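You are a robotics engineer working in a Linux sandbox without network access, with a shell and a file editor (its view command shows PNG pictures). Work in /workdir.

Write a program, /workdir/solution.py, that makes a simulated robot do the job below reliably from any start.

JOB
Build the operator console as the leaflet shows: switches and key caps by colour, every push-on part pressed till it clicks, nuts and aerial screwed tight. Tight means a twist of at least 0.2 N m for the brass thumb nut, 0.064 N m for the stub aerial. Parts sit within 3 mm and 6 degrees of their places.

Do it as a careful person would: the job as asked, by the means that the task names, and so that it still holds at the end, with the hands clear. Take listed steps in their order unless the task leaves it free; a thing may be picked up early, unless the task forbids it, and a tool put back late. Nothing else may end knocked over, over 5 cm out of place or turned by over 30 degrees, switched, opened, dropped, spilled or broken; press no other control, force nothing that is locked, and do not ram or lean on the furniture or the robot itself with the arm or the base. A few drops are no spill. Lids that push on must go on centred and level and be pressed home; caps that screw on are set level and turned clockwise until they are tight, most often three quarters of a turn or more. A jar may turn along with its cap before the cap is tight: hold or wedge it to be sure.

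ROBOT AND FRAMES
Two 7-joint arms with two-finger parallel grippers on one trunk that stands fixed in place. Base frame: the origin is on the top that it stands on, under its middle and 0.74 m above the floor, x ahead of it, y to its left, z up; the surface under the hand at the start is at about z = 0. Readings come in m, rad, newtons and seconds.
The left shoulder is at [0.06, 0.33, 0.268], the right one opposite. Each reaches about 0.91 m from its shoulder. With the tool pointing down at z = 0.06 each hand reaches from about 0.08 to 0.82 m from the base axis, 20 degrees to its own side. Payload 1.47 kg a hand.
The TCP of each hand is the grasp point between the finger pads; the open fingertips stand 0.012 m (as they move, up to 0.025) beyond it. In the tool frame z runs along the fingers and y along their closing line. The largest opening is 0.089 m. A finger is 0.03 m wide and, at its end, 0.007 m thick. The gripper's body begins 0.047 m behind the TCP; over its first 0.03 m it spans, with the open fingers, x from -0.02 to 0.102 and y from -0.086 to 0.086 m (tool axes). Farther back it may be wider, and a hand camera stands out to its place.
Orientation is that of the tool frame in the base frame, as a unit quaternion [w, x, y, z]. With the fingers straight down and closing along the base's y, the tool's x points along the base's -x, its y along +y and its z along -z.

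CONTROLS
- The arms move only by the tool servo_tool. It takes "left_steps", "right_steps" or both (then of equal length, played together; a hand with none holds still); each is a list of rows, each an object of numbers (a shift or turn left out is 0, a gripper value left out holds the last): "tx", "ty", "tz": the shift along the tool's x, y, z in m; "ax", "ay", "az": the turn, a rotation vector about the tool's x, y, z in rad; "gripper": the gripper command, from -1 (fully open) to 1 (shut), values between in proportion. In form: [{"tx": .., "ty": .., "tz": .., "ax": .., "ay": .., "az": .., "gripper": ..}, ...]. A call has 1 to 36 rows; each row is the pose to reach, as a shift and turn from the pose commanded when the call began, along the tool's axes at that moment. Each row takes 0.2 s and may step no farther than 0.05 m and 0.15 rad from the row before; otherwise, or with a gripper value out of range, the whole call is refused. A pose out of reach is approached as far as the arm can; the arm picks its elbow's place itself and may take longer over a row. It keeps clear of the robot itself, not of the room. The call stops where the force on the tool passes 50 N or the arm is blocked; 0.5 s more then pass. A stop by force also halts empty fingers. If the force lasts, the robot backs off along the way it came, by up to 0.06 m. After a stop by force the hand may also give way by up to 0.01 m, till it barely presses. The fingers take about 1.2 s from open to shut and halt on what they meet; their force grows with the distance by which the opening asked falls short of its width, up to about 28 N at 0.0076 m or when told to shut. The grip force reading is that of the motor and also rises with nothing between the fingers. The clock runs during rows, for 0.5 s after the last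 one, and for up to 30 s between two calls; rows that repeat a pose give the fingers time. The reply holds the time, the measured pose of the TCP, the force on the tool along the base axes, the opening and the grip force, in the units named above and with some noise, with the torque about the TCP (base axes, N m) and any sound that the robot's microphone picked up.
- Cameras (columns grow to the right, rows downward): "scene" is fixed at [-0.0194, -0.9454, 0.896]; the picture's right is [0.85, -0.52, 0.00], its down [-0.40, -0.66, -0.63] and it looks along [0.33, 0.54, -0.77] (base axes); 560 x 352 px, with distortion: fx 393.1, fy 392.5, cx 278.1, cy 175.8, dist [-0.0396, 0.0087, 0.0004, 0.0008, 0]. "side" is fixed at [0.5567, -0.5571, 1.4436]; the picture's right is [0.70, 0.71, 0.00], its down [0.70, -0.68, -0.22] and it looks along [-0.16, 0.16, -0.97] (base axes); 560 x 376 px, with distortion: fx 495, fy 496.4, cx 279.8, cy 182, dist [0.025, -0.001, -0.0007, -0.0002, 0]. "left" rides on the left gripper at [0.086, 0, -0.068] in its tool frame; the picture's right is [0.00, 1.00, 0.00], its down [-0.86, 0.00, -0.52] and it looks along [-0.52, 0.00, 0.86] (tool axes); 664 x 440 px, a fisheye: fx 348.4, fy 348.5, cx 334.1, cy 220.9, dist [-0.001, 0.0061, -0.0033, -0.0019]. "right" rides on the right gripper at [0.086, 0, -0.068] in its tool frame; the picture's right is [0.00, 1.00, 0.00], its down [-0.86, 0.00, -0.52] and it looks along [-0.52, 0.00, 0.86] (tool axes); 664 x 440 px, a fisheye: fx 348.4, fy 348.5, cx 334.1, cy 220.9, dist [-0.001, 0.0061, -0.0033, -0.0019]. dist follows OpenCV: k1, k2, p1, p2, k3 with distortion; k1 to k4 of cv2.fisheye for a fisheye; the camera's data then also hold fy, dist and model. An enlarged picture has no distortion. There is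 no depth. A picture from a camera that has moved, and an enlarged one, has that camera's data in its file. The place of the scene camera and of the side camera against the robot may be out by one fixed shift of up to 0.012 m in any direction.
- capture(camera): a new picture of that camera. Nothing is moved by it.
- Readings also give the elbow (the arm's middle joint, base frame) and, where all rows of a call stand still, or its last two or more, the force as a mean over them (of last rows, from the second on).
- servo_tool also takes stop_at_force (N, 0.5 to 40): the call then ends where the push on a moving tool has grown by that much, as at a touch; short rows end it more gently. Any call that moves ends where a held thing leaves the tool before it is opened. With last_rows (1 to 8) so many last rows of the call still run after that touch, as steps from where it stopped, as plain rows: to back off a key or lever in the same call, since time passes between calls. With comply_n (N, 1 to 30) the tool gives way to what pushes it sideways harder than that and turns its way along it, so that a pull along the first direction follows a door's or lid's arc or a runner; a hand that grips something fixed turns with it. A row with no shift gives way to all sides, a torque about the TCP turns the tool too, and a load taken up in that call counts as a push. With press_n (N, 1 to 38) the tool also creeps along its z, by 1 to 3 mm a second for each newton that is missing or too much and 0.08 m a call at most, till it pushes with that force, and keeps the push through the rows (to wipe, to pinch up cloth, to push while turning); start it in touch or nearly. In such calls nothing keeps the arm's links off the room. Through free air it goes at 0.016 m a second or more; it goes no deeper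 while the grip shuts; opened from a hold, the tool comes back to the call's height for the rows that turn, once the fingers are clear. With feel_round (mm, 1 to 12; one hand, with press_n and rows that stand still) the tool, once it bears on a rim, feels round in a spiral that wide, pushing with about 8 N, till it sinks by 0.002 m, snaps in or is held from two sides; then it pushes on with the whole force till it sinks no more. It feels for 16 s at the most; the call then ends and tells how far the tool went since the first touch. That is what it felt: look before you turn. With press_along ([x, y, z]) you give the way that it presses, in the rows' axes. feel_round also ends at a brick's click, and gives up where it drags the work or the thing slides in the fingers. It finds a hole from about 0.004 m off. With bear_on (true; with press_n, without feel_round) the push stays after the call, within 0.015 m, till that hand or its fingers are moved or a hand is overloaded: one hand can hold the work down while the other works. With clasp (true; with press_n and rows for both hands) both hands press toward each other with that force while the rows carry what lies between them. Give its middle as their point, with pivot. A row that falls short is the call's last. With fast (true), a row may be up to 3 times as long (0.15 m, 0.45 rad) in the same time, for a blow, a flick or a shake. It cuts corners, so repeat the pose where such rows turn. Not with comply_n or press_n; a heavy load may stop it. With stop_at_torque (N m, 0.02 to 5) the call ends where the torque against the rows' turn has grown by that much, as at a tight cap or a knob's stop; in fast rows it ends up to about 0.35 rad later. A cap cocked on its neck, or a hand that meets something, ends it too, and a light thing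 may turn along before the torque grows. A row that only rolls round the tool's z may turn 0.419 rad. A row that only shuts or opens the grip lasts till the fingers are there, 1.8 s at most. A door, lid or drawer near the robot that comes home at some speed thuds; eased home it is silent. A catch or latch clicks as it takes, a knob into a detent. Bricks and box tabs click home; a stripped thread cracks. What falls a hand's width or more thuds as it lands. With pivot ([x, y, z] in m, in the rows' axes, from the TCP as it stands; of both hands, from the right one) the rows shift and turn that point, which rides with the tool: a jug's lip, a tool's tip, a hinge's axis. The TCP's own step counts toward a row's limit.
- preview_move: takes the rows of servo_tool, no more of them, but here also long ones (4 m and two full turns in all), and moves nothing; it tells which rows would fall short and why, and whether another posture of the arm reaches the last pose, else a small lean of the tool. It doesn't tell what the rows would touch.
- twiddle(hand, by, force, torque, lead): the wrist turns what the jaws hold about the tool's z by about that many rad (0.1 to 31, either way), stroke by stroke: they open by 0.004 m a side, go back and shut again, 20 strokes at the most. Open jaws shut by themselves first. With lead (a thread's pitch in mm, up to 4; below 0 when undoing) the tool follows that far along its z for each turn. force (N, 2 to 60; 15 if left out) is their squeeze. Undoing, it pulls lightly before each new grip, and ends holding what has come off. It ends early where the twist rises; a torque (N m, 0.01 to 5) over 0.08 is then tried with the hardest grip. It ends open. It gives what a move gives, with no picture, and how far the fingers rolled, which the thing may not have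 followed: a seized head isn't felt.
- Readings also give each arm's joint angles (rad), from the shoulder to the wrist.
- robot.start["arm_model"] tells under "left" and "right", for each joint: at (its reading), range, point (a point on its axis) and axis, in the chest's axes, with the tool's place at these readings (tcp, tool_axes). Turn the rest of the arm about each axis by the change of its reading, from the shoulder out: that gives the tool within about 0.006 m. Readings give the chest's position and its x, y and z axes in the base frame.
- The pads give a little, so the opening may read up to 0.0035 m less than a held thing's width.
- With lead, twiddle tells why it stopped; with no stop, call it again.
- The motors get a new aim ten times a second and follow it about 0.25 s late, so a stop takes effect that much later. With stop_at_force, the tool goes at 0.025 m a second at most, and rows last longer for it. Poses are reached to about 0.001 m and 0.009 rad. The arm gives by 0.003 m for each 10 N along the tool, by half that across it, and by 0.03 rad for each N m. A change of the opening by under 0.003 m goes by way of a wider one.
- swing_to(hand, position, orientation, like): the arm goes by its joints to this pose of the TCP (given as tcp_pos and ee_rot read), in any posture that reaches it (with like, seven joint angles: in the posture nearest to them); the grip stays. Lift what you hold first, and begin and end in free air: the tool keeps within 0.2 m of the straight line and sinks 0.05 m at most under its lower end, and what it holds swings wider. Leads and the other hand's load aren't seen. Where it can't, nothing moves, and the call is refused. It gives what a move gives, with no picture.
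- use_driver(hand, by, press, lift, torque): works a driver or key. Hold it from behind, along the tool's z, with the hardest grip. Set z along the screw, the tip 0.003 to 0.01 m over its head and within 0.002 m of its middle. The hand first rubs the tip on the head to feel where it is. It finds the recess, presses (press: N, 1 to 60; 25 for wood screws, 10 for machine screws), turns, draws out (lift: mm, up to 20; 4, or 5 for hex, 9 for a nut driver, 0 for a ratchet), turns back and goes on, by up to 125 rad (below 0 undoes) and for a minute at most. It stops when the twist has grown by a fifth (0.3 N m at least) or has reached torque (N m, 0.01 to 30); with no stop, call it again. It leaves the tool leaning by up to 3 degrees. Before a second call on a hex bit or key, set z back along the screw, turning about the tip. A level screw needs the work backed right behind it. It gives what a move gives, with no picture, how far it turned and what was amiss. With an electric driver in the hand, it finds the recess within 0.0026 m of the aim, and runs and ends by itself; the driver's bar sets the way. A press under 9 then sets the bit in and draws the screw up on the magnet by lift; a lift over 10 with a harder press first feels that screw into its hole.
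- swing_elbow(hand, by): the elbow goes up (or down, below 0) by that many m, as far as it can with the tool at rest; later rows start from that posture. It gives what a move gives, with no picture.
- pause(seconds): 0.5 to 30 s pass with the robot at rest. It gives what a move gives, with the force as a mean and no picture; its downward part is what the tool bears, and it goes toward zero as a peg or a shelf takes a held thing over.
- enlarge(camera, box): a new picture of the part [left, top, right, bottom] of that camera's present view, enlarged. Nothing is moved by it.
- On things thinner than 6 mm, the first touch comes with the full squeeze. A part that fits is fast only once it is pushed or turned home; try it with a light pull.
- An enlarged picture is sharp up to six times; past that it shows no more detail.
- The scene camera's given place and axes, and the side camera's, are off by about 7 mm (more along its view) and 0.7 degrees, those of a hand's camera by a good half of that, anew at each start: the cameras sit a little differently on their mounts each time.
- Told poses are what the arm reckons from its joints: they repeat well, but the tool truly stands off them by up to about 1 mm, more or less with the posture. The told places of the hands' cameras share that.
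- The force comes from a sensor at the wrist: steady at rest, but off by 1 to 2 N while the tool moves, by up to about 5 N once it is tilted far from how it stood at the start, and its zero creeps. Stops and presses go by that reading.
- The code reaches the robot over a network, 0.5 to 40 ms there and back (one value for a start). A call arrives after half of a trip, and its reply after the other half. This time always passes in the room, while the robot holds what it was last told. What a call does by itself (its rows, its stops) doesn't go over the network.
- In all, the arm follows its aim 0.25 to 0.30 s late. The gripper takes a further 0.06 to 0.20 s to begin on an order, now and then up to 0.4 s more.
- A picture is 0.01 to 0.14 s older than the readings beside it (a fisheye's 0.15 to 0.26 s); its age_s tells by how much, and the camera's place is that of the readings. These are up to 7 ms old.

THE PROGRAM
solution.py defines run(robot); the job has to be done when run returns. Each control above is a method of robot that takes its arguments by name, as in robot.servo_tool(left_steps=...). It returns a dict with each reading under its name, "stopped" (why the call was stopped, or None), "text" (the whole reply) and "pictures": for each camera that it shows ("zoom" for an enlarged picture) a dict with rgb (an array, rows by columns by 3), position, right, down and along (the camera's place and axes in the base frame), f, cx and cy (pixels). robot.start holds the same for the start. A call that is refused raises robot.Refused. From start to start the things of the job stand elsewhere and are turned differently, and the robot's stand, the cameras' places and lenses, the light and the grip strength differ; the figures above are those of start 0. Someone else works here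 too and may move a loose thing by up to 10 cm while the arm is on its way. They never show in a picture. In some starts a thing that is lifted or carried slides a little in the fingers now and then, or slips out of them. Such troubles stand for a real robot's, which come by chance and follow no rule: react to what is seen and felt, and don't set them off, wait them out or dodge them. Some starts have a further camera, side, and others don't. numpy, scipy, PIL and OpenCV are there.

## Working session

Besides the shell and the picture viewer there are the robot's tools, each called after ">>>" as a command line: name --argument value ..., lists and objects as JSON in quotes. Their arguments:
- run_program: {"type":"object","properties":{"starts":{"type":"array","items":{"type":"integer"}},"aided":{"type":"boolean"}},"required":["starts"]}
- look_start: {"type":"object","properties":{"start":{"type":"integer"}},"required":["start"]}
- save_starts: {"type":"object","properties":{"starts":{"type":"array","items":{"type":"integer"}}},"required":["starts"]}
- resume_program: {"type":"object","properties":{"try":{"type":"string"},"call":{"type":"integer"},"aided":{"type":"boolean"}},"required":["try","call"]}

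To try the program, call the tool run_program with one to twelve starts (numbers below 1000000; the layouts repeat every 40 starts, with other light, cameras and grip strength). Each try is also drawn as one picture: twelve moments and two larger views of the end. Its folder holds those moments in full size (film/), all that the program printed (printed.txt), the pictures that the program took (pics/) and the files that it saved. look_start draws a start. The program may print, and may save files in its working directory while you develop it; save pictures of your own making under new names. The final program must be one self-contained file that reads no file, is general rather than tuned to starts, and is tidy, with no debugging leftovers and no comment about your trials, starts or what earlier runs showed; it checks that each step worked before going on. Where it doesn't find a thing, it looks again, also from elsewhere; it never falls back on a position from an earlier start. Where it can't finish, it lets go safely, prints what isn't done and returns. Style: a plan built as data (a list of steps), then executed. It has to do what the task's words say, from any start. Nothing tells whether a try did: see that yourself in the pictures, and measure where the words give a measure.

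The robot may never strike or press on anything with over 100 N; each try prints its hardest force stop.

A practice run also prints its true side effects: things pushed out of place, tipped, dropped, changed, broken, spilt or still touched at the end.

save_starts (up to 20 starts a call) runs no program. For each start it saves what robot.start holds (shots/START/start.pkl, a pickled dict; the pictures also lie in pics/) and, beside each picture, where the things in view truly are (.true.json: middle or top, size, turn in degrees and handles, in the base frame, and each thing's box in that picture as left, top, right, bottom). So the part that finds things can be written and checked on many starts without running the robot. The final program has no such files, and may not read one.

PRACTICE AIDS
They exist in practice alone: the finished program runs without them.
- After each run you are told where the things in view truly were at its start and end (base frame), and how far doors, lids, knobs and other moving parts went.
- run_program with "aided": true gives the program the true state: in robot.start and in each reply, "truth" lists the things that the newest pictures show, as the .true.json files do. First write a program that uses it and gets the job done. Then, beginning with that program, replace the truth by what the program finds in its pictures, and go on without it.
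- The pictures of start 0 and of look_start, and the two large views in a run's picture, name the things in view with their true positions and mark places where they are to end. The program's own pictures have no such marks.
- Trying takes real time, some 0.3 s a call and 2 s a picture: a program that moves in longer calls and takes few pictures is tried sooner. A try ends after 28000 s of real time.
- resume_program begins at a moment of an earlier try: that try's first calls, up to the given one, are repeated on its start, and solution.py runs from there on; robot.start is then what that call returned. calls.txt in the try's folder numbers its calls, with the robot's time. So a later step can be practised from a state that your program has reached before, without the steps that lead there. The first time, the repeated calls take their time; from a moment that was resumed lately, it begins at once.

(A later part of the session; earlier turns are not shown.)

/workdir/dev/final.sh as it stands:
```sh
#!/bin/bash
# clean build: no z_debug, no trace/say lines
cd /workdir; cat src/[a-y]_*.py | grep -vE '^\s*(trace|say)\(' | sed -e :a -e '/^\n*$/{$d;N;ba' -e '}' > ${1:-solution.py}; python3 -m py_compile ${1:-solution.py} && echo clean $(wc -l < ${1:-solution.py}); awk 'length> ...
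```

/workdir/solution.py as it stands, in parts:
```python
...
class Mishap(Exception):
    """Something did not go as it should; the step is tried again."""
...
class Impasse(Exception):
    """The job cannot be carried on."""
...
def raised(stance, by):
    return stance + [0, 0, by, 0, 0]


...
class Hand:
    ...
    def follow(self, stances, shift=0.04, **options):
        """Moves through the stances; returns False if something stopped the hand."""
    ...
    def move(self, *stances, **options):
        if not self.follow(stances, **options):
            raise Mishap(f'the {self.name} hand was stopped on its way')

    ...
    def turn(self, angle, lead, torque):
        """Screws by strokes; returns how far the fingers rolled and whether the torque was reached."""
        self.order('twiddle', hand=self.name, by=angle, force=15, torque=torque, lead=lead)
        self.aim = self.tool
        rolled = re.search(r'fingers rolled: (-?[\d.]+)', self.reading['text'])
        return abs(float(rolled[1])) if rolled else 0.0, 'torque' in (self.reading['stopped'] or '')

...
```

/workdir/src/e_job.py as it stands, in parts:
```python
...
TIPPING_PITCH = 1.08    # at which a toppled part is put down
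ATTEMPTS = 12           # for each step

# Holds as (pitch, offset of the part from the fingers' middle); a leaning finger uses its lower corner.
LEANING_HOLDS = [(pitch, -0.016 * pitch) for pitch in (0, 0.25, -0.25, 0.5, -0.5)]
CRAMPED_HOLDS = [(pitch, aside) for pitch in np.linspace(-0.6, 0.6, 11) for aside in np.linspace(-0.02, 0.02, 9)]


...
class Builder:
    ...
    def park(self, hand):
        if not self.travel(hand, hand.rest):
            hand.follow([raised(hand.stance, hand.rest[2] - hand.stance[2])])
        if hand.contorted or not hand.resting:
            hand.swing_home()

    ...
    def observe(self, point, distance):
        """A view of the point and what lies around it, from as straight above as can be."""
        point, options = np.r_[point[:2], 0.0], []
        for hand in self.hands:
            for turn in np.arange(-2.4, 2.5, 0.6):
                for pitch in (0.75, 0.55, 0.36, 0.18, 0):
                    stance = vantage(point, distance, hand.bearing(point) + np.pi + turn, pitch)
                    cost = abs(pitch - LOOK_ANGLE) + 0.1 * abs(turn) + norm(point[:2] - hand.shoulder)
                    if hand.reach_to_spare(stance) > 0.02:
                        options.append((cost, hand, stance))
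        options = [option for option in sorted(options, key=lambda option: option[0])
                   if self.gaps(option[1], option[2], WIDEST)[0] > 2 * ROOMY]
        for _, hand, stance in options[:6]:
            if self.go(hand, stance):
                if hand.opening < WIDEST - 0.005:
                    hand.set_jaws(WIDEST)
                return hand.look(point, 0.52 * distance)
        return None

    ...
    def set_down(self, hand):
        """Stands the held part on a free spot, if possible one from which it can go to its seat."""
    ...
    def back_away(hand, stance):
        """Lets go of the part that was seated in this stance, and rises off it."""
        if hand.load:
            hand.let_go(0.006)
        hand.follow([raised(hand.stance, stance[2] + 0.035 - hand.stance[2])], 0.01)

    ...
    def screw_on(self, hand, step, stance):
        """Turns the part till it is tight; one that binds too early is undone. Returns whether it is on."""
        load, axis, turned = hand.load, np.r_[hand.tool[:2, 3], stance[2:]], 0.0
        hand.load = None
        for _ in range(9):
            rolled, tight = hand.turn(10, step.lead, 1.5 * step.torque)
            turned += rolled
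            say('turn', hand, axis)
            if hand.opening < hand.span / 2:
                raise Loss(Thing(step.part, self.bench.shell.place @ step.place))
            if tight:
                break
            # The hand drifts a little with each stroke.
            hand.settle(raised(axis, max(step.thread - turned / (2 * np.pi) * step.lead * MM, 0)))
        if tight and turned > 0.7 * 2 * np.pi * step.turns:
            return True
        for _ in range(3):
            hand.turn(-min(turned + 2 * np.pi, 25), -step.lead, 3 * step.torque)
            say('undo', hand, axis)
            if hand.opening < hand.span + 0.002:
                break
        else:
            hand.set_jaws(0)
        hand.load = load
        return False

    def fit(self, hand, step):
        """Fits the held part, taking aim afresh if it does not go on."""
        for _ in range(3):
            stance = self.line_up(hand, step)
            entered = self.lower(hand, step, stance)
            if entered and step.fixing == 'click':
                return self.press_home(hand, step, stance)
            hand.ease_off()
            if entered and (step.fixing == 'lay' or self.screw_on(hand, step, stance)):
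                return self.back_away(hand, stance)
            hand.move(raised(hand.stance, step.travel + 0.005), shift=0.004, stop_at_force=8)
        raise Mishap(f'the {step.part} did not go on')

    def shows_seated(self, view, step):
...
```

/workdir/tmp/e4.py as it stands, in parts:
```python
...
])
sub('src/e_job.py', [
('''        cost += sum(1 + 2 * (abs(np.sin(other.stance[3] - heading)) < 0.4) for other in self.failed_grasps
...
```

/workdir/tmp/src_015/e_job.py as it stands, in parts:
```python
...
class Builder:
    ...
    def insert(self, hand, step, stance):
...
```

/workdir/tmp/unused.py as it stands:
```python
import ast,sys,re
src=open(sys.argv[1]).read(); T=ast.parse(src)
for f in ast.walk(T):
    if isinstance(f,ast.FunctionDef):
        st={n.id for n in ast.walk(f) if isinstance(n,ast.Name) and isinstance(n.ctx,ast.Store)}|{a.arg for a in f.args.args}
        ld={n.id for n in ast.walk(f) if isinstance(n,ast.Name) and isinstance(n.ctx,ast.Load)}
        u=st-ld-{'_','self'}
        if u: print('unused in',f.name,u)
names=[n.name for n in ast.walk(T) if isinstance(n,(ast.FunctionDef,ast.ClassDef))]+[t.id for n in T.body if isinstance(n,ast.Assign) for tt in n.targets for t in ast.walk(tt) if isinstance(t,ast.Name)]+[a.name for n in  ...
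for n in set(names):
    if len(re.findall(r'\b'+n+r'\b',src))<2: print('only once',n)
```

```bash
cd /workdir; python3 - <<'E'
import sys
sys.path.insert(0,'dev'); from sub import sub,cut
sub('src/e_job.py',[
("""ATTEMPTS = 12           # for each step
""","""ATTEMPTS = 12           # for each step

# The twist asked for in each spell of screwing, as a multiple of tight. It falls off at the end,
# since the fingers can slip on a seated part before the highest is reached.
TORQUE_MARGINS = (1.5,) * 5 + (1.25, 1.25, 1.15, 1.15, 1.1)
"""),
("""        for _ in range(9):
            rolled, tight = hand.turn(10, step.lead, 1.5 * step.torque)
""","""        for margin in TORQUE_MARGINS:
            rolled, tight = hand.turn(10, step.lead, margin * step.torque)
"""),
("""            hand.move(raised(hand.stance, step.travel + 0.005), shift=0.004, stop_at_force=8)
        raise Mishap(f'the {step.part} did not go on')
""","""            if not hand.follow([raised(hand.stance, step.travel + 0.005)], 0.004, stop_at_force=8):
                if entered:
                    self.back_away(hand, stance)
                    raise Impasse(f'the {step.part} neither gets tight nor comes off its thread')
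                break
        raise Mishap(f'the {step.part} did not go on')
"""),
("""        for hand in self.hands:
            try:
                if hand.load:
                    self.set_down(hand)
                self.park(hand)
            except (Mishap, Impasse, self.robot.Refused) as trouble:
                print(f'While withdrawing: {trouble}')
""","""        for hand in self.hands:
            for _ in range(3):
                try:
                    if hand.load:
                        self.set_down(hand)
                    self.park(hand)
                    break
                except (Mishap, Impasse, self.robot.Refused) as trouble:
                    print(f'While withdrawing: {trouble}')
"""),
])
E
dev/final.sh; python3 tmp/unused.py solution.py; diff tmp/final_040.py solution.py; cp solution.py tmp/final_044.py; grep -nE "trace|say\(|open\(|truth|pickle" solution.py
```

```text
clean 1889
only once run
only once __post_init__
1197a1198,1201
> # The twist asked for in each spell of screwing, as a multiple of tight. It falls off at the end,
> # since the fingers can slip on a seated part before the highest is reached.
> TORQUE_MARGINS = (1.5,) * 5 + (1.25, 1.25, 1.15, 1.15, 1.1)
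> 
1774,1775c1778,1779
<         for _ in range(9):
<             rolled, tight = hand.turn(10, step.lead, 1.5 * step.torque)
---
>         for margin in TORQUE_MARGINS:
>             rolled, tight = hand.turn(10, step.lead, margin * step.torque)
1804c1808,1812
<             hand.move(raised(hand.stance, step.travel + 0.005), shift=0.004, stop_at_force=8)
---
>             if not hand.follow([raised(hand.stance, step.travel + 0.005)], 0.004, stop_at_force=8):
>                 if entered:
>                     self.back_away(hand, stance)
>                     raise Impasse(f'the {step.part} neither gets tight nor comes off its thread')
>                 break
1859,1864c1867,1874
<             try:
<                 if hand.load:
<                     self.set_down(hand)
<                 self.park(hand)
<             except (Mishap, Impasse, self.robot.Refused) as trouble:
<                 print(f'While withdrawing: {trouble}')
---
>             for _ in range(3):
>                 try:
>                     if hand.load:
>                         self.set_down(hand)
>                     self.park(hand)
>                     break
>                 except (Mishap, Impasse, self.robot.Refused) as trouble:
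>                     print(f'While withdrawing: {trouble}')
```

>>> run_program --starts '[293,298,282,283,284,286,287,288,289,290,291,292]'

```text
start 293: the program ran to its end; ended at 1752 s after 917 calls; force stops 0; side effects: none; picture: runs/044_start293/film.png
truly, at the start (base frame, m): battery pack middle [0.362, 0.222, 0.01], turned 93.0 degrees; circuit board middle [0.194, -0.474, 0.009], turned 69.0 degrees; face plate middle [0.166, 0.11, 0.009], turned 101.0 degrees; rumble motor middle [0.446, -0.018, 0.011], turned 162.0 degrees; brass thumb nut middle [0.576, 0.065, 0.008], turned -161.0 degrees; rumble motor middle [0.392, -0.034, 0.011], turned -104.0 degrees; brass thumb nut middle [0.389, 0.021, 0.008], turned -91.0 degrees; joystick module middle [0.499, -0.073, 0.018], turned -54.0 degrees; joystick grip middle [0.464, -0.661, 0.019], turned -150.0 degrees; encoder module middle [0.515, -0.542, 0.017], turned 156.0 degrees; speed knob middle [0.299, -0.637, 0.008], turned 151.0 degrees; green key switch middle [0.344, -0.477, 0.016], turned -72.0 degrees; green key cap middle [0.516, -0.485, 0.007], turned 133.0 degrees; yellow key switch middle [0.33, -0.416, 0.016], turned 59.0 degrees; yellow key cap middle [0.401, -0.557, 0.007], turned 7.0 degrees; blue key switch middle [0.338, -0.512, 0.016], turned 50.0 degrees
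truly, at the end (base frame, m): battery pack middle [0.382, -0.214, 0.018], turned 90.0 degrees; circuit board middle [0.308, -0.214, 0.019], turned -90.0 degrees; face plate middle [0.335, -0.214, 0.04], turned -90.0 degrees; rumble motor middle [0.381, -0.146, 0.019], turned 147.0 degrees; brass thumb nut middle [0.365, -0.326, 0.042], turned 68.0 degrees; rumble motor middle [0.382, -0.282, 0.019], turned 117.0 degrees; brass thumb nut middle [0.364, -0.102, 0.042], turned 176.0 degrees; joystick module middle [0.312, -0.142, 0.031], turned -90.0 degrees; joystick grip middle [0.312, -0.142, 0.057], turned -75.0 degrees; encoder module middle [0.333, -0.282, 0.03], turned 179.0 degrees; speed knob middle [0.333, -0.282, 0.045], turned -165.0 degrees; green key switch middle [0.29, -0.188, 0.029], turned 90.0 degrees; green key cap middle [0.29, -0.188, 0.044], turned -137.0 degrees; yellow key switch middle [0.29, -0.218, 0.029], turned -180.0 degrees; yellow key cap middle [0.29, -0.218, 0.044], turned 164.0 degrees; blue key switch middle [0.29, -0.248, 0.029], turned -90.0 degrees
motor: the fingers did not close on the motor
motor: the motor is no longer where it was
motor: the motor is no longer where it was
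The console is built.

start 298: the program ran to its end; ended at 1708 s after 1048 calls; force stops 0; side effects: none; picture: runs/044_start298/film.png
truly, at the start (base frame, m): battery pack middle [0.353, 0.375, 0.01], turned 131.0 degrees; circuit board middle [0.169, -0.182, 0.009], turned 104.0 degrees; face plate middle [0.113, 0.511, 0.009], turned -175.0 degrees; rumble motor middle [0.47, 0.311, 0.011], turned -101.0 degrees; brass thumb nut middle [0.509, 0.436, 0.008], turned 167.0 degrees; rumble motor middle [0.431, 0.161, 0.011], turned 88.0 degrees; brass thumb nut middle [0.441, 0.226, 0.008], turned -52.0 degrees; joystick module middle [0.427, 0.332, 0.018], turned 86.0 degrees; joystick grip middle [0.56, -0.164, 0.019], turned 134.0 degrees; encoder module middle [0.158, -0.02, 0.017], turned -21.0 degrees; speed knob middle [0.498, -0.137, 0.008], turned 127.0 degrees; green key switch middle [0.28, -0.133, 0.016], turned -128.0 degrees; green key cap middle [0.468, -0.076, 0.007], turned 135.0 degrees; yellow key switch middle [0.301, -0.064, 0.016], turned 48.0 degrees; yellow key cap middle [0.422, -0.218, 0.007], turned -29.0 degrees; blue key switch middle [0.34, -0.189, 0.016], turned 43.0 degrees
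truly, at the end (base frame, m): battery pack middle [0.332, 0.135, 0.018], turned 90.0 degrees; circuit board middle [0.259, 0.136, 0.019], turned -90.0 degrees; face plate middle [0.283, 0.136, 0.04], turned -90.0 degrees; rumble motor middle [0.331, 0.204, 0.019], turned -56.0 degrees; brass thumb nut middle [0.314, 0.247, 0.042], turned 93.0 degrees; rumble motor middle [0.332, 0.068, 0.019], turned 110.0 degrees; brass thumb nut middle [0.315, 0.023, 0.042], turned -130.0 degrees; joystick module middle [0.263, 0.208, 0.031], turned 90.0 degrees; joystick grip middle [0.263, 0.208, 0.057], turned 149.0 degrees; encoder module middle [0.283, 0.068, 0.03], turned 0.0 degrees; speed knob middle [0.283, 0.068, 0.045], turned 138.0 degrees; green key switch middle [0.241, 0.162, 0.029], turned -90.0 degrees; green key cap middle [0.241, 0.162, 0.044], turned 158.0 degrees; yellow key switch middle [0.241, 0.132, 0.029], turned 0.0 degrees; yellow key cap middle [0.241, 0.132, 0.044], turned 39.0 degrees; blue key switch middle [0.241, 0.102, 0.029], turned 90.0 degrees
board: the board has slid in the fingers
joystick: the joystick has slid in the fingers
green switch: the green switch has slid in the fingers
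green switch: the green switch has slid in the fingers
green switch: the green switch has slid in the fingers
red cap: the fingers did not close on the red cap
red cap: the red cap is no longer where it was
aerial: the aerial is no longer where it was
aerial: the aerial is no longer where it was
The console is built.

start 282: the program ran to its end; ended at 614 s after 378 calls; force stops 0; side effects: none; picture: runs/044_start282/film.png
truly, at the start (base frame, m): battery pack middle [0.466, 0.43, 0.01], turned 96.0 degrees; circuit board middle [0.199, -0.384, 0.009], turned -65.0 degrees; face plate middle [0.257, 0.337, 0.009], turned -90.0 degrees; rumble motor middle [0.492, 0.26, 0.011], turned -89.0 degrees; brass thumb nut middle [0.483, 0.198, 0.008], turned -73.0 degrees; rumble motor middle [0.531, 0.348, 0.011], turned -148.0 degrees; brass thumb nut middle [0.491, 0.131, 0.008], turned -48.0 degrees; joystick module middle [0.486, -0.018, 0.018], turned -35.0 degrees; joystick grip middle [0.408, -0.45, 0.019], turned 42.0 degrees; encoder module middle [0.29, -0.238, 0.017], turned -175.0 degrees; speed knob middle [0.517, -0.143, 0.008], turned -130.0 degrees; green key switch middle [0.389, -0.327, 0.016], turned -68.0 degrees; green key cap middle [0.496, -0.312, 0.007], turned 15.0 degrees; yellow key switch middle [0.331, -0.18, 0.016], turned -149.0 degrees; yellow key cap middle [0.449, -0.346, 0.007], turned 61.0 degrees; blue key switch middle [0.325, -0.349, 0.016], turned -144.0 degrees
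truly, at the end (base frame, m): battery pack middle [0.466, 0.43, 0.01], turned 96.0 degrees; circuit board middle [0.199, -0.384, 0.009], turned -65.0 degrees; face plate middle [0.257, 0.337, 0.009], turned -90.0 degrees; rumble motor middle [0.462, 0.044, 0.011], turned 34.0 degrees; brass thumb nut middle [0.483, 0.198, 0.008], turned -73.0 degrees; rumble motor middle [0.381, 0.051, 0.022], turned -157.0 degrees; brass thumb nut middle [0.491, 0.131, 0.008], turned -48.0 degrees; joystick module middle [0.486, -0.018, 0.018], turned -35.0 degrees; joystick grip middle [0.408, -0.45, 0.019], turned 42.0 degrees; encoder module middle [0.29, -0.238, 0.017], turned -175.0 degrees; speed knob middle [0.517, -0.143, 0.008], turned -130.0 degrees; green key switch middle [0.389, -0.327, 0.016], turned -68.0 degrees; green key cap middle [0.496, -0.312, 0.007], turned 15.0 degrees; yellow key switch middle [0.331, -0.18, 0.016], turned -149.0 degrees; yellow key cap middle [0.449, -0.346, 0.007], turned 61.0 degrees; blue key switch middle [0.325, -0.349, 0.016], turned -144.0 degrees
motor: the motor is no longer where it was
motor: the fingers did not close on the motor
motor: the motor is no longer where it was
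motor: the left hand was stopped on its way
motor: the left hand was stopped on its way
motor: the right hand was stopped on its way
motor: the right hand was stopped on its way
motor: the right hand was stopped on its way
motor: the right hand was stopped on its way
motor: the motor is no longer where it was
motor: the left hand was stopped on its way
motor: the left hand was stopped on its way
Stopped: the motor could not be fitted. Not fitted: motor, motor, battery, board, encoder, joystick, red switch, blue switch, yellow switch, green switch, plate, nut, nut, red cap, blue cap, yellow cap, green cap, knob, grip, aerial.
While withdrawing: the motor is no longer where it was

start 283: the program ran to its end; ended at 1505 s after 870 calls; force stops 0; side effects: none; picture: runs/044_start283/film.png
truly, at the start (base frame, m): battery pack middle [0.546, 0.33, 0.01], turned 121.0 degrees; circuit board middle [0.22, -0.44, 0.009], turned 173.0 degrees; face plate middle [0.277, 0.198, 0.009], turned -167.0 degrees; rumble motor middle [0.488, -0.012, 0.011], turned -109.0 degrees; brass thumb nut middle [0.5, 0.186, 0.008], turned 164.0 degrees; rumble motor middle [0.5, -0.115, 0.011], turned 150.0 degrees; brass thumb nut middle [0.469, 0.11, 0.008], turned -54.0 degrees; joystick module middle [0.177, -0.114, 0.018], turned 99.0 degrees; joystick grip middle [0.384, -0.525, 0.019], turned 83.0 degrees; encoder module middle [0.192, -0.306, 0.017], turned -148.0 degrees; speed knob middle [0.231, -0.555, 0.008], turned 17.0 degrees; green key switch middle [0.355, -0.412, 0.016], turned 101.0 degrees; green key cap middle [0.422, -0.334, 0.007], turned 130.0 degrees; yellow key switch middle [0.212, -0.187, 0.016], turned -6.0 degrees; yellow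 key cap middle [0.49, -0.508, 0.007], turned -15.0 degrees; blue key switch middle [0.402, -0.467, 0.016], turned -151.0 degrees
truly, at the end (base frame, m): battery pack middle [0.382, -0.115, 0.018], turned 91.0 degrees; circuit board middle [0.309, -0.115, 0.019], turned -89.0 degrees; face plate middle [0.335, -0.115, 0.04], turned -89.0 degrees; rumble motor middle [0.382, -0.182, 0.019], turned -40.0 degrees; brass thumb nut middle [0.363, -0.003, 0.042], turned 164.0 degrees; rumble motor middle [0.38, -0.046, 0.019], turned -164.0 degrees; brass thumb nut middle [0.366, -0.227, 0.042], turned -91.0 degrees; joystick module middle [0.312, -0.043, 0.031], turned 91.0 degrees; joystick grip middle [0.312, -0.043, 0.057], turned 166.0 degrees; encoder module middle [0.334, -0.182, 0.03], turned -180.0 degrees; speed knob middle [0.334, -0.182, 0.045], turned 127.0 degrees; green key switch middle [0.291, -0.089, 0.029], turned -89.0 degrees; green key cap middle [0.291, -0.089, 0.044], turned -139.0 degrees; yellow key switch middle [0.291, -0.119, 0.029], turned 1.0 degrees; yellow key cap middle [0.291, -0.119, 0.044], turned 98.0 degrees; blue key switch middle [0.291, -0.149, 0.029], turned 91.0 degrees
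motor: the motor has slid in the fingers
knob: the fingers did not close on the knob
knob: the knob is no longer where it was
The console is built.

start 284: the program ran to its end; ended at 1461 s after 824 calls; force stops 0; side effects: none; picture: runs/044_start284/film.png
truly, at the start (base frame, m): battery pack middle [0.44, 0.248, 0.01], turned 60.0 degrees; circuit board middle [0.124, -0.549, 0.009], turned -66.0 degrees; face plate middle [0.26, 0.089, 0.009], turned 109.0 degrees; rumble motor middle [0.563, 0.138, 0.011], turned -117.0 degrees; brass thumb nut middle [0.498, 0.022, 0.008], turned 160.0 degrees; rumble motor middle [0.497, -0.174, 0.011], turned 31.0 degrees; brass thumb nut middle [0.452, -0.013, 0.008], turned 98.0 degrees; joystick module middle [0.495, -0.068, 0.018], turned 61.0 degrees; joystick grip middle [0.498, -0.504, 0.019], turned 114.0 degrees; encoder module middle [0.296, -0.451, 0.017], turned -39.0 degrees; speed knob middle [0.287, -0.573, 0.008], turned 13.0 degrees; green key switch middle [0.358, -0.565, 0.016], turned 49.0 degrees; green key cap middle [0.526, -0.322, 0.007], turned -168.0 degrees; yellow key switch middle [0.336, -0.402, 0.016], turned -105.0 degrees; yellow key cap middle [0.541, -0.684, 0.007], turned 83.0 degrees; blue key switch middle [0.367, -0.692, 0.016], turned 25.0 degrees
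truly, at the end (base frame, m): battery pack middle [0.382, -0.215, 0.018], turned 90.0 degrees; circuit board middle [0.31, -0.215, 0.019], turned -90.0 degrees; face plate middle [0.335, -0.215, 0.04], turned -90.0 degrees; rumble motor middle [0.382, -0.147, 0.019], turned -72.0 degrees; brass thumb nut middle [0.365, -0.103, 0.042], turned 103.0 degrees; rumble motor middle [0.382, -0.283, 0.019], turned -9.0 degrees; brass thumb nut middle [0.365, -0.327, 0.042], turned 12.0 degrees; joystick module middle [0.314, -0.143, 0.031], turned 90.0 degrees; joystick grip middle [0.314, -0.143, 0.057], turned 166.0 degrees; encoder module middle [0.334, -0.283, 0.03], turned 0.0 degrees; speed knob middle [0.334, -0.283, 0.045], turned 36.0 degrees; green key switch middle [0.292, -0.189, 0.029], turned 179.0 degrees; green key cap middle [0.292, -0.189, 0.044], turned -33.0 degrees; yellow key switch middle [0.292, -0.219, 0.029], turned 180.0 degrees; yellow key cap middle [0.292, -0.219, 0.044], turned -142.0 degrees; blue key switch middle [0.292, -0.249, 0.029], turned -180.0 degrees
motor: the fingers did not close on the motor
motor: the motor is no longer where it was
The console is built.

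start 286: the program ran to its end; ended at 1752 s after 957 calls; force stops 0; side effects: none; picture: runs/044_start286/film.png
truly, at the start (base frame, m): battery pack middle [0.519, 0.307, 0.01], turned 74.0 degrees; circuit board middle [0.216, -0.377, 0.009], turned -64.0 degrees; face plate middle [0.309, 0.236, 0.009], turned -100.0 degrees; rumble motor middle [0.462, 0.065, 0.011], turned -66.0 degrees; brass thumb nut middle [0.519, 0.151, 0.008], turned 173.0 degrees; rumble motor middle [0.5, -0.004, 0.011], turned 76.0 degrees; brass thumb nut middle [0.633, 0.155, 0.008], turned -127.0 degrees; joystick module middle [0.469, 0.179, 0.018], turned 142.0 degrees; joystick grip middle [0.492, -0.141, 0.019], turned -125.0 degrees; encoder module middle [0.486, -0.404, 0.017], turned -161.0 degrees; speed knob middle [0.415, -0.566, 0.008], turned -19.0 degrees; green key switch middle [0.347, -0.438, 0.016], turned -168.0 degrees; green key cap middle [0.383, -0.32, 0.007], turned -115.0 degrees; yellow key switch middle [0.47, -0.253, 0.016], turned -116.0 degrees; yellow key cap middle [0.48, -0.494, 0.007], turned -33.0 degrees; blue key switch middle [0.252, -0.521, 0.016], turned -130.0 degrees
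truly, at the end (base frame, m): battery pack middle [0.382, -0.115, 0.018], turned 90.0 degrees; circuit board middle [0.31, -0.115, 0.019], turned -90.0 degrees; face plate middle [0.336, -0.115, 0.04], turned -90.0 degrees; rumble motor middle [0.382, -0.046, 0.019], turned -22.0 degrees; brass thumb nut middle [0.365, -0.002, 0.042], turned 161.0 degrees; rumble motor middle [0.382, -0.182, 0.019], turned 98.0 degrees; brass thumb nut middle [0.365, -0.226, 0.042], turned -177.0 degrees; joystick module middle [0.314, -0.043, 0.031], turned -90.0 degrees; joystick grip middle [0.314, -0.043, 0.057], turned -65.0 degrees; encoder module middle [0.334, -0.183, 0.03], turned -180.0 degrees; speed knob middle [0.334, -0.183, 0.045], turned 33.0 degrees; green key switch middle [0.292, -0.089, 0.029], turned 0.0 degrees; green key cap middle [0.292, -0.089, 0.044], turned -25.0 degrees; yellow key switch middle [0.292, -0.119, 0.029], turned -1.0 degrees; yellow key cap middle [0.292, -0.119, 0.044], turned -43.0 degrees; blue key switch middle [0.292, -0.149, 0.029], turned 0.0 degrees
yellow switch: the yellow switch has slid in the fingers
green switch: the green switch has slid in the fingers
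nut: the nut is no longer where it was
nut: the left hand was stopped on its way
yellow cap: the yellow cap is no longer where it was
The console is built.

start 287: the program ran to its end; ended at 1468 s after 900 calls; force stops 0; side effects: none; picture: runs/044_start287/film.png
truly, at the start (base frame, m): battery pack middle [0.437, 0.394, 0.01], turned -82.0 degrees; circuit board middle [0.132, -0.162, 0.009], turned -63.0 degrees; face plate middle [0.236, 0.438, 0.009], turned -90.0 degrees; rumble motor middle [0.46, 0.269, 0.011], turned -67.0 degrees; brass thumb nut middle [0.576, 0.434, 0.008], turned 176.0 degrees; rumble motor middle [0.328, 0.254, 0.011], turned 60.0 degrees; brass thumb nut middle [0.373, 0.366, 0.008], turned -95.0 degrees; joystick module middle [0.48, 0.175, 0.018], turned 140.0 degrees; joystick grip middle [0.518, -0.259, 0.019], turned 91.0 degrees; encoder module middle [0.497, -0.055, 0.017], turned -116.0 degrees; speed knob middle [0.281, -0.281, 0.008], turned -54.0 degrees; green key switch middle [0.291, -0.174, 0.016], turned -39.0 degrees; green key cap middle [0.463, -0.173, 0.007], turned 159.0 degrees; yellow key switch middle [0.257, -0.094, 0.016], turned 52.0 degrees; yellow key cap middle [0.43, -0.377, 0.007], turned 10.0 degrees; blue key switch middle [0.251, -0.13, 0.016], turned -23.0 degrees
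truly, at the end (base frame, m): battery pack middle [0.382, 0.085, 0.018], turned -90.0 degrees; circuit board middle [0.309, 0.086, 0.019], turned -90.0 degrees; face plate middle [0.336, 0.084, 0.04], turned -90.0 degrees; rumble motor middle [0.382, 0.017, 0.019], turned -75.0 degrees; brass thumb nut middle [0.365, 0.197, 0.042], turned 125.0 degrees; rumble motor middle [0.382, 0.153, 0.019], turned 127.0 degrees; brass thumb nut middle [0.365, -0.027, 0.042], turned -176.0 degrees; joystick module middle [0.313, 0.158, 0.031], turned -179.0 degrees; joystick grip middle [0.313, 0.158, 0.057], turned 151.0 degrees; encoder module middle [0.333, 0.018, 0.03], turned -90.0 degrees; speed knob middle [0.333, 0.018, 0.045], turned -46.0 degrees; green key switch middle [0.291, 0.112, 0.029], turned -180.0 degrees; green key cap middle [0.291, 0.112, 0.044], turned -111.0 degrees; yellow key switch middle [0.291, 0.082, 0.029], turned 0.0 degrees; yellow key cap middle [0.291, 0.082, 0.044], turned 77.0 degrees; blue key switch middle [0.291, 0.052, 0.029], turned 0.0 degrees
green switch: the green switch has slid in the fingers
green switch: the green switch has slid in the fingers
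green switch: the green switch has slid in the fingers
red cap: the red cap has slid in the fingers
The console is built.

start 288: the program ran to its end; ended at 1482 s after 858 calls; force stops 0; side effects: none; picture: runs/044_start288/film.png
truly, at the start (base frame, m): battery pack middle [0.397, -0.144, 0.01], turned -20.0 degrees; circuit board middle [0.107, -0.637, 0.009], turned -137.0 degrees; face plate middle [0.159, -0.164, 0.009], turned 172.0 degrees; rumble motor middle [0.352, 0.024, 0.011], turned -5.0 degrees; brass thumb nut middle [0.492, -0.046, 0.008], turned -171.0 degrees; rumble motor middle [0.404, 0.019, 0.011], turned -118.0 degrees; brass thumb nut middle [0.467, -0.105, 0.008], turned -58.0 degrees; joystick module middle [0.45, -0.242, 0.018], turned -44.0 degrees; joystick grip middle [0.485, -0.674, 0.019], turned -81.0 degrees; encoder module middle [0.563, -0.738, 0.017], turned 6.0 degrees; speed knob middle [0.255, -0.644, 0.008], turned -73.0 degrees; green key switch middle [0.511, -0.714, 0.016], turned 33.0 degrees; green key cap middle [0.505, -0.557, 0.007], turned -124.0 degrees; yellow key switch middle [0.288, -0.582, 0.016], turned -75.0 degrees; yellow key cap middle [0.434, -0.839, 0.007], turned 66.0 degrees; blue key switch middle [0.407, -0.8, 0.016], turned -137.0 degrees
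truly, at the end (base frame, m): battery pack middle [0.383, -0.414, 0.018], turned -90.0 degrees; circuit board middle [0.309, -0.414, 0.019], turned -90.0 degrees; face plate middle [0.335, -0.414, 0.04], turned -90.0 degrees; rumble motor middle [0.382, -0.347, 0.019], turned -51.0 degrees; brass thumb nut middle [0.365, -0.303, 0.042], turned 120.0 degrees; rumble motor middle [0.382, -0.483, 0.019], turned -163.0 degrees; brass thumb nut middle [0.365, -0.527, 0.042], turned -146.0 degrees; joystick module middle [0.314, -0.342, 0.031], turned -91.0 degrees; joystick grip middle [0.314, -0.342, 0.057], turned -45.0 degrees; encoder module middle [0.333, -0.483, 0.03], turned 89.0 degrees; speed knob middle [0.333, -0.483, 0.045], turned -14.0 degrees; green key switch middle [0.291, -0.388, 0.029], turned 0.0 degrees; green key cap middle [0.291, -0.388, 0.044], turned -147.0 degrees; yellow key switch middle [0.291, -0.418, 0.029], turned -90.0 degrees; yellow key cap middle [0.291, -0.418, 0.044], turned 104.0 degrees; blue key switch middle [0.291, -0.448, 0.029], turned 179.0 degrees
board: the board has slid in the fingers
nut: the nut is no longer where it was
yellow cap: the yellow cap is no longer where it was
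The console is built.

start 289: the program ran to its end; ended at 1357 s after 803 calls; force stops 0; side effects: none; picture: runs/044_start289/film.png
truly, at the start (base frame, m): battery pack middle [0.447, 0.429, 0.01], turned -112.0 degrees; circuit board middle [0.109, -0.116, 0.009], turned -91.0 degrees; face plate middle [0.116, 0.507, 0.009], turned 6.0 degrees; rumble motor middle [0.429, 0.186, 0.011], turned 155.0 degrees; brass thumb nut middle [0.383, 0.363, 0.008], turned 59.0 degrees; rumble motor middle [0.385, 0.558, 0.011], turned 154.0 degrees; brass thumb nut middle [0.449, 0.253, 0.008], turned 150.0 degrees; joystick module middle [0.422, 0.034, 0.018], turned -82.0 degrees; joystick grip middle [0.212, -0.054, 0.019], turned -167.0 degrees; encoder module middle [0.203, -0.222, 0.017], turned -2.0 degrees; speed knob middle [0.367, -0.2, 0.008], turned 165.0 degrees; green key switch middle [0.44, -0.141, 0.016], turned -128.0 degrees; green key cap middle [0.289, -0.155, 0.007], turned -80.0 degrees; yellow key switch middle [0.275, -0.075, 0.016], turned -70.0 degrees; yellow key cap middle [0.485, -0.144, 0.007], turned -102.0 degrees; blue key switch middle [0.362, -0.295, 0.016], turned -75.0 degrees
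truly, at the end (base frame, m): battery pack middle [0.332, 0.135, 0.018], turned -90.0 degrees; circuit board middle [0.259, 0.135, 0.019], turned -89.0 degrees; face plate middle [0.286, 0.135, 0.04], turned -90.0 degrees; rumble motor middle [0.332, 0.067, 0.019], turned 133.0 degrees; brass thumb nut middle [0.314, 0.247, 0.042], turned 8.0 degrees; rumble motor middle [0.331, 0.203, 0.019], turned 132.0 degrees; brass thumb nut middle [0.316, 0.023, 0.042], turned 115.0 degrees; joystick module middle [0.262, 0.207, 0.031], turned -90.0 degrees; joystick grip middle [0.262, 0.207, 0.057], turned -129.0 degrees; encoder module middle [0.284, 0.068, 0.03], turned 92.0 degrees; speed knob middle [0.284, 0.068, 0.045], turned -179.0 degrees; green key switch middle [0.241, 0.161, 0.029], turned 2.0 degrees; green key cap middle [0.241, 0.161, 0.044], turned -102.0 degrees; yellow key switch middle [0.241, 0.131, 0.029], turned 2.0 degrees; yellow key cap middle [0.241, 0.131, 0.044], turned -101.0 degrees; blue key switch middle [0.241, 0.101, 0.029], turned 1.0 degrees
The console is built.

start 290: the program ran to its end; ended at 1479 s after 894 calls; force stops 0; side effects: none; picture: runs/044_start290/film.png
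truly, at the start (base frame, m): battery pack middle [0.673, 0.043, 0.01], turned 151.0 degrees; circuit board middle [0.109, -0.546, 0.009], turned 57.0 degrees; face plate middle [0.253, 0.119, 0.009], turned -107.0 degrees; rumble motor middle [0.408, 0.145, 0.011], turned -153.0 degrees; brass thumb nut middle [0.559, 0.19, 0.008], turned 94.0 degrees; rumble motor middle [0.532, 0.035, 0.011], turned -133.0 degrees; brass thumb nut middle [0.555, 0.092, 0.008], turned 21.0 degrees; joystick module middle [0.48, 0.08, 0.018], turned -90.0 degrees; joystick grip middle [0.499, -0.511, 0.019], turned -83.0 degrees; encoder module middle [0.358, -0.674, 0.017], turned 93.0 degrees; speed knob middle [0.474, -0.612, 0.008], turned 10.0 degrees; green key switch middle [0.238, -0.523, 0.016], turned -78.0 degrees; green key cap middle [0.343, -0.379, 0.007], turned -90.0 degrees; yellow key switch middle [0.222, -0.345, 0.016], turned -35.0 degrees; yellow key cap middle [0.275, -0.593, 0.007], turned 67.0 degrees; blue key switch middle [0.406, -0.662, 0.016], turned -167.0 degrees
truly, at the end (base frame, m): battery pack middle [0.383, -0.215, 0.018], turned -90.0 degrees; circuit board middle [0.309, -0.214, 0.019], turned -90.0 degrees; face plate middle [0.335, -0.215, 0.04], turned -90.0 degrees; rumble motor middle [0.382, -0.283, 0.019], turned 162.0 degrees; brass thumb nut middle [0.365, -0.103, 0.042], turned 37.0 degrees; rumble motor middle [0.382, -0.147, 0.019], turned -179.0 degrees; brass thumb nut middle [0.365, -0.327, 0.042], turned -20.0 degrees; joystick module middle [0.313, -0.142, 0.031], turned -91.0 degrees; joystick grip middle [0.313, -0.142, 0.057], turned -53.0 degrees; encoder module middle [0.332, -0.282, 0.03], turned 89.0 degrees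; speed knob middle [0.332, -0.282, 0.045], turned 55.0 degrees; green key switch middle [0.291, -0.188, 0.029], turned 90.0 degrees; green key cap middle [0.291, -0.188, 0.044], turned 90.0 degrees; yellow key switch middle [0.291, -0.218, 0.029], turned -90.0 degrees; yellow key cap middle [0.291, -0.218, 0.044], turned 180.0 degrees; blue key switch middle [0.291, -0.248, 0.029], turned 180.0 degrees
red switch: the red switch has slid in the fingers
The console is built.

start 291: the program ran to its end; ended at 1028 s after 678 calls; force stops 0; side effects: none; picture: runs/044_start291/film.png
truly, at the start (base frame, m): battery pack middle [0.396, 0.19, 0.01], turned -135.0 degrees; circuit board middle [0.181, -0.531, 0.009], turned -104.0 degrees; face plate middle [0.24, 0.081, 0.009], turned 86.0 degrees; rumble motor middle [0.586, -0.038, 0.011], turned 59.0 degrees; brass thumb nut middle [0.432, 0.092, 0.008], turned -101.0 degrees; rumble motor middle [0.482, -0.095, 0.011], turned 133.0 degrees; brass thumb nut middle [0.398, 0.004, 0.008], turned -101.0 degrees; joystick module middle [0.585, 0.095, 0.018], turned 16.0 degrees; joystick grip middle [0.193, -0.354, 0.019], turned -55.0 degrees; encoder module middle [0.444, -0.61, 0.017], turned 143.0 degrees; speed knob middle [0.48, -0.4, 0.008], turned 74.0 degrees; green key switch middle [0.324, -0.462, 0.016], turned 178.0 degrees; green key cap middle [0.474, -0.347, 0.007], turned 113.0 degrees; yellow key switch middle [0.259, -0.398, 0.016], turned 8.0 degrees; yellow key cap middle [0.437, -0.67, 0.007], turned -53.0 degrees; blue key switch middle [0.366, -0.636, 0.016], turned -130.0 degrees
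truly, at the end (base frame, m): battery pack middle [0.382, -0.21, 0.018], turned 90.0 degrees; circuit board middle [0.309, -0.21, 0.019], turned -90.0 degrees; face plate middle [0.24, 0.081, 0.009], turned 86.0 degrees; rumble motor middle [0.382, -0.278, 0.019], turned -31.0 degrees; brass thumb nut middle [0.432, 0.092, 0.008], turned -101.0 degrees; rumble motor middle [0.383, -0.142, 0.019], turned 178.0 degrees; brass thumb nut middle [0.398, 0.004, 0.008], turned -101.0 degrees; joystick module middle [0.313, -0.138, 0.031], turned 0.0 degrees; joystick grip middle [0.193, -0.354, 0.019], turned -55.0 degrees; encoder module middle [0.333, -0.278, 0.03], turned 180.0 degrees; speed knob middle [0.48, -0.4, 0.008], turned 74.0 degrees; green key switch middle [0.298, -0.328, 0.024], turned -90.0 degrees; green key cap middle [0.474, -0.347, 0.007], turned 113.0 degrees; yellow key switch middle [0.291, -0.214, 0.029], turned 90.0 degrees; yellow key cap middle [0.437, -0.67, 0.007], turned -53.0 degrees; blue key switch middle [0.291, -0.244, 0.029], turned 0.0 degrees
green switch: the green switch is no longer where it was
green switch: the green switch is no longer where it was
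green switch: the fingers did not close on the lying green switch
green switch: the fingers met something beside the green switch
green switch: the fingers met something beside the green switch
green switch: the fingers met something beside the green switch
green switch: the fingers met something beside the green switch
green switch: the fingers met something beside the green switch
green switch: the fingers met something beside the green switch
green switch: the fingers met something beside the green switch
green switch: the fingers met something beside the green switch
green switch: the fingers met something beside the green switch
Stopped: the green switch could not be fitted. Not fitted: green switch, plate, nut, nut, red cap, blue cap, yellow cap, green cap, knob, grip, aerial.

start 292: the program ran to its end; ended at 1389 s after 799 calls; force stops 0; side effects: none; picture: runs/044_start292/film.png
truly, at the start (base frame, m): battery pack middle [0.429, 0.027, 0.01], turned 76.0 degrees; circuit board middle [0.172, -0.546, 0.009], turned -147.0 degrees; face plate middle [0.232, 0.081, 0.009], turned 71.0 degrees; rumble motor middle [0.516, -0.173, 0.011], turned -125.0 degrees; brass thumb nut middle [0.49, 0.119, 0.008], turned 90.0 degrees; rumble motor middle [0.497, -0.292, 0.011], turned 85.0 degrees; brass thumb nut middle [0.677, 0.012, 0.008], turned 48.0 degrees; joystick module middle [0.556, 0.04, 0.018], turned 64.0 degrees; joystick grip middle [0.437, -0.5, 0.019], turned -17.0 degrees; encoder module middle [0.5, -0.523, 0.017], turned -141.0 degrees; speed knob middle [0.478, -0.643, 0.008], turned -140.0 degrees; green key switch middle [0.472, -0.368, 0.016], turned 176.0 degrees; green key cap middle [0.356, -0.503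, 0.007], turned -117.0 degrees; yellow key switch middle [0.351, -0.39, 0.016], turned 154.0 degrees; yellow key cap middle [0.454, -0.563, 0.007], turned -127.0 degrees; blue key switch middle [0.348, -0.606, 0.016], turned -125.0 degrees
truly, at the end (base frame, m): battery pack middle [0.382, -0.215, 0.018], turned 90.0 degrees; circuit board middle [0.309, -0.215, 0.019], turned -91.0 degrees; face plate middle [0.334, -0.215, 0.04], turned -90.0 degrees; rumble motor middle [0.382, -0.147, 0.019], turned 167.0 degrees; brass thumb nut middle [0.365, -0.103, 0.042], turned 30.0 degrees; rumble motor middle [0.381, -0.283, 0.019], turned 39.0 degrees; brass thumb nut middle [0.364, -0.327, 0.042], turned -14.0 degrees; joystick module middle [0.313, -0.143, 0.031], turned -1.0 degrees; joystick grip middle [0.313, -0.143, 0.057], turned 35.0 degrees; encoder module middle [0.332, -0.283, 0.03], turned -92.0 degrees; speed knob middle [0.332, -0.283, 0.045], turned -117.0 degrees; green key switch middle [0.291, -0.188, 0.029], turned -91.0 degrees; green key cap middle [0.291, -0.188, 0.044], turned -5.0 degrees; yellow key switch middle [0.291, -0.218, 0.029], turned -90.0 degrees; yellow key cap middle [0.291, -0.218, 0.044], turned -16.0 degrees; blue key switch middle [0.29, -0.248, 0.029], turned 180.0 degrees
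encoder: the fingers did not close on the encoder
encoder: the encoder is no longer where it was
The console is built.
```

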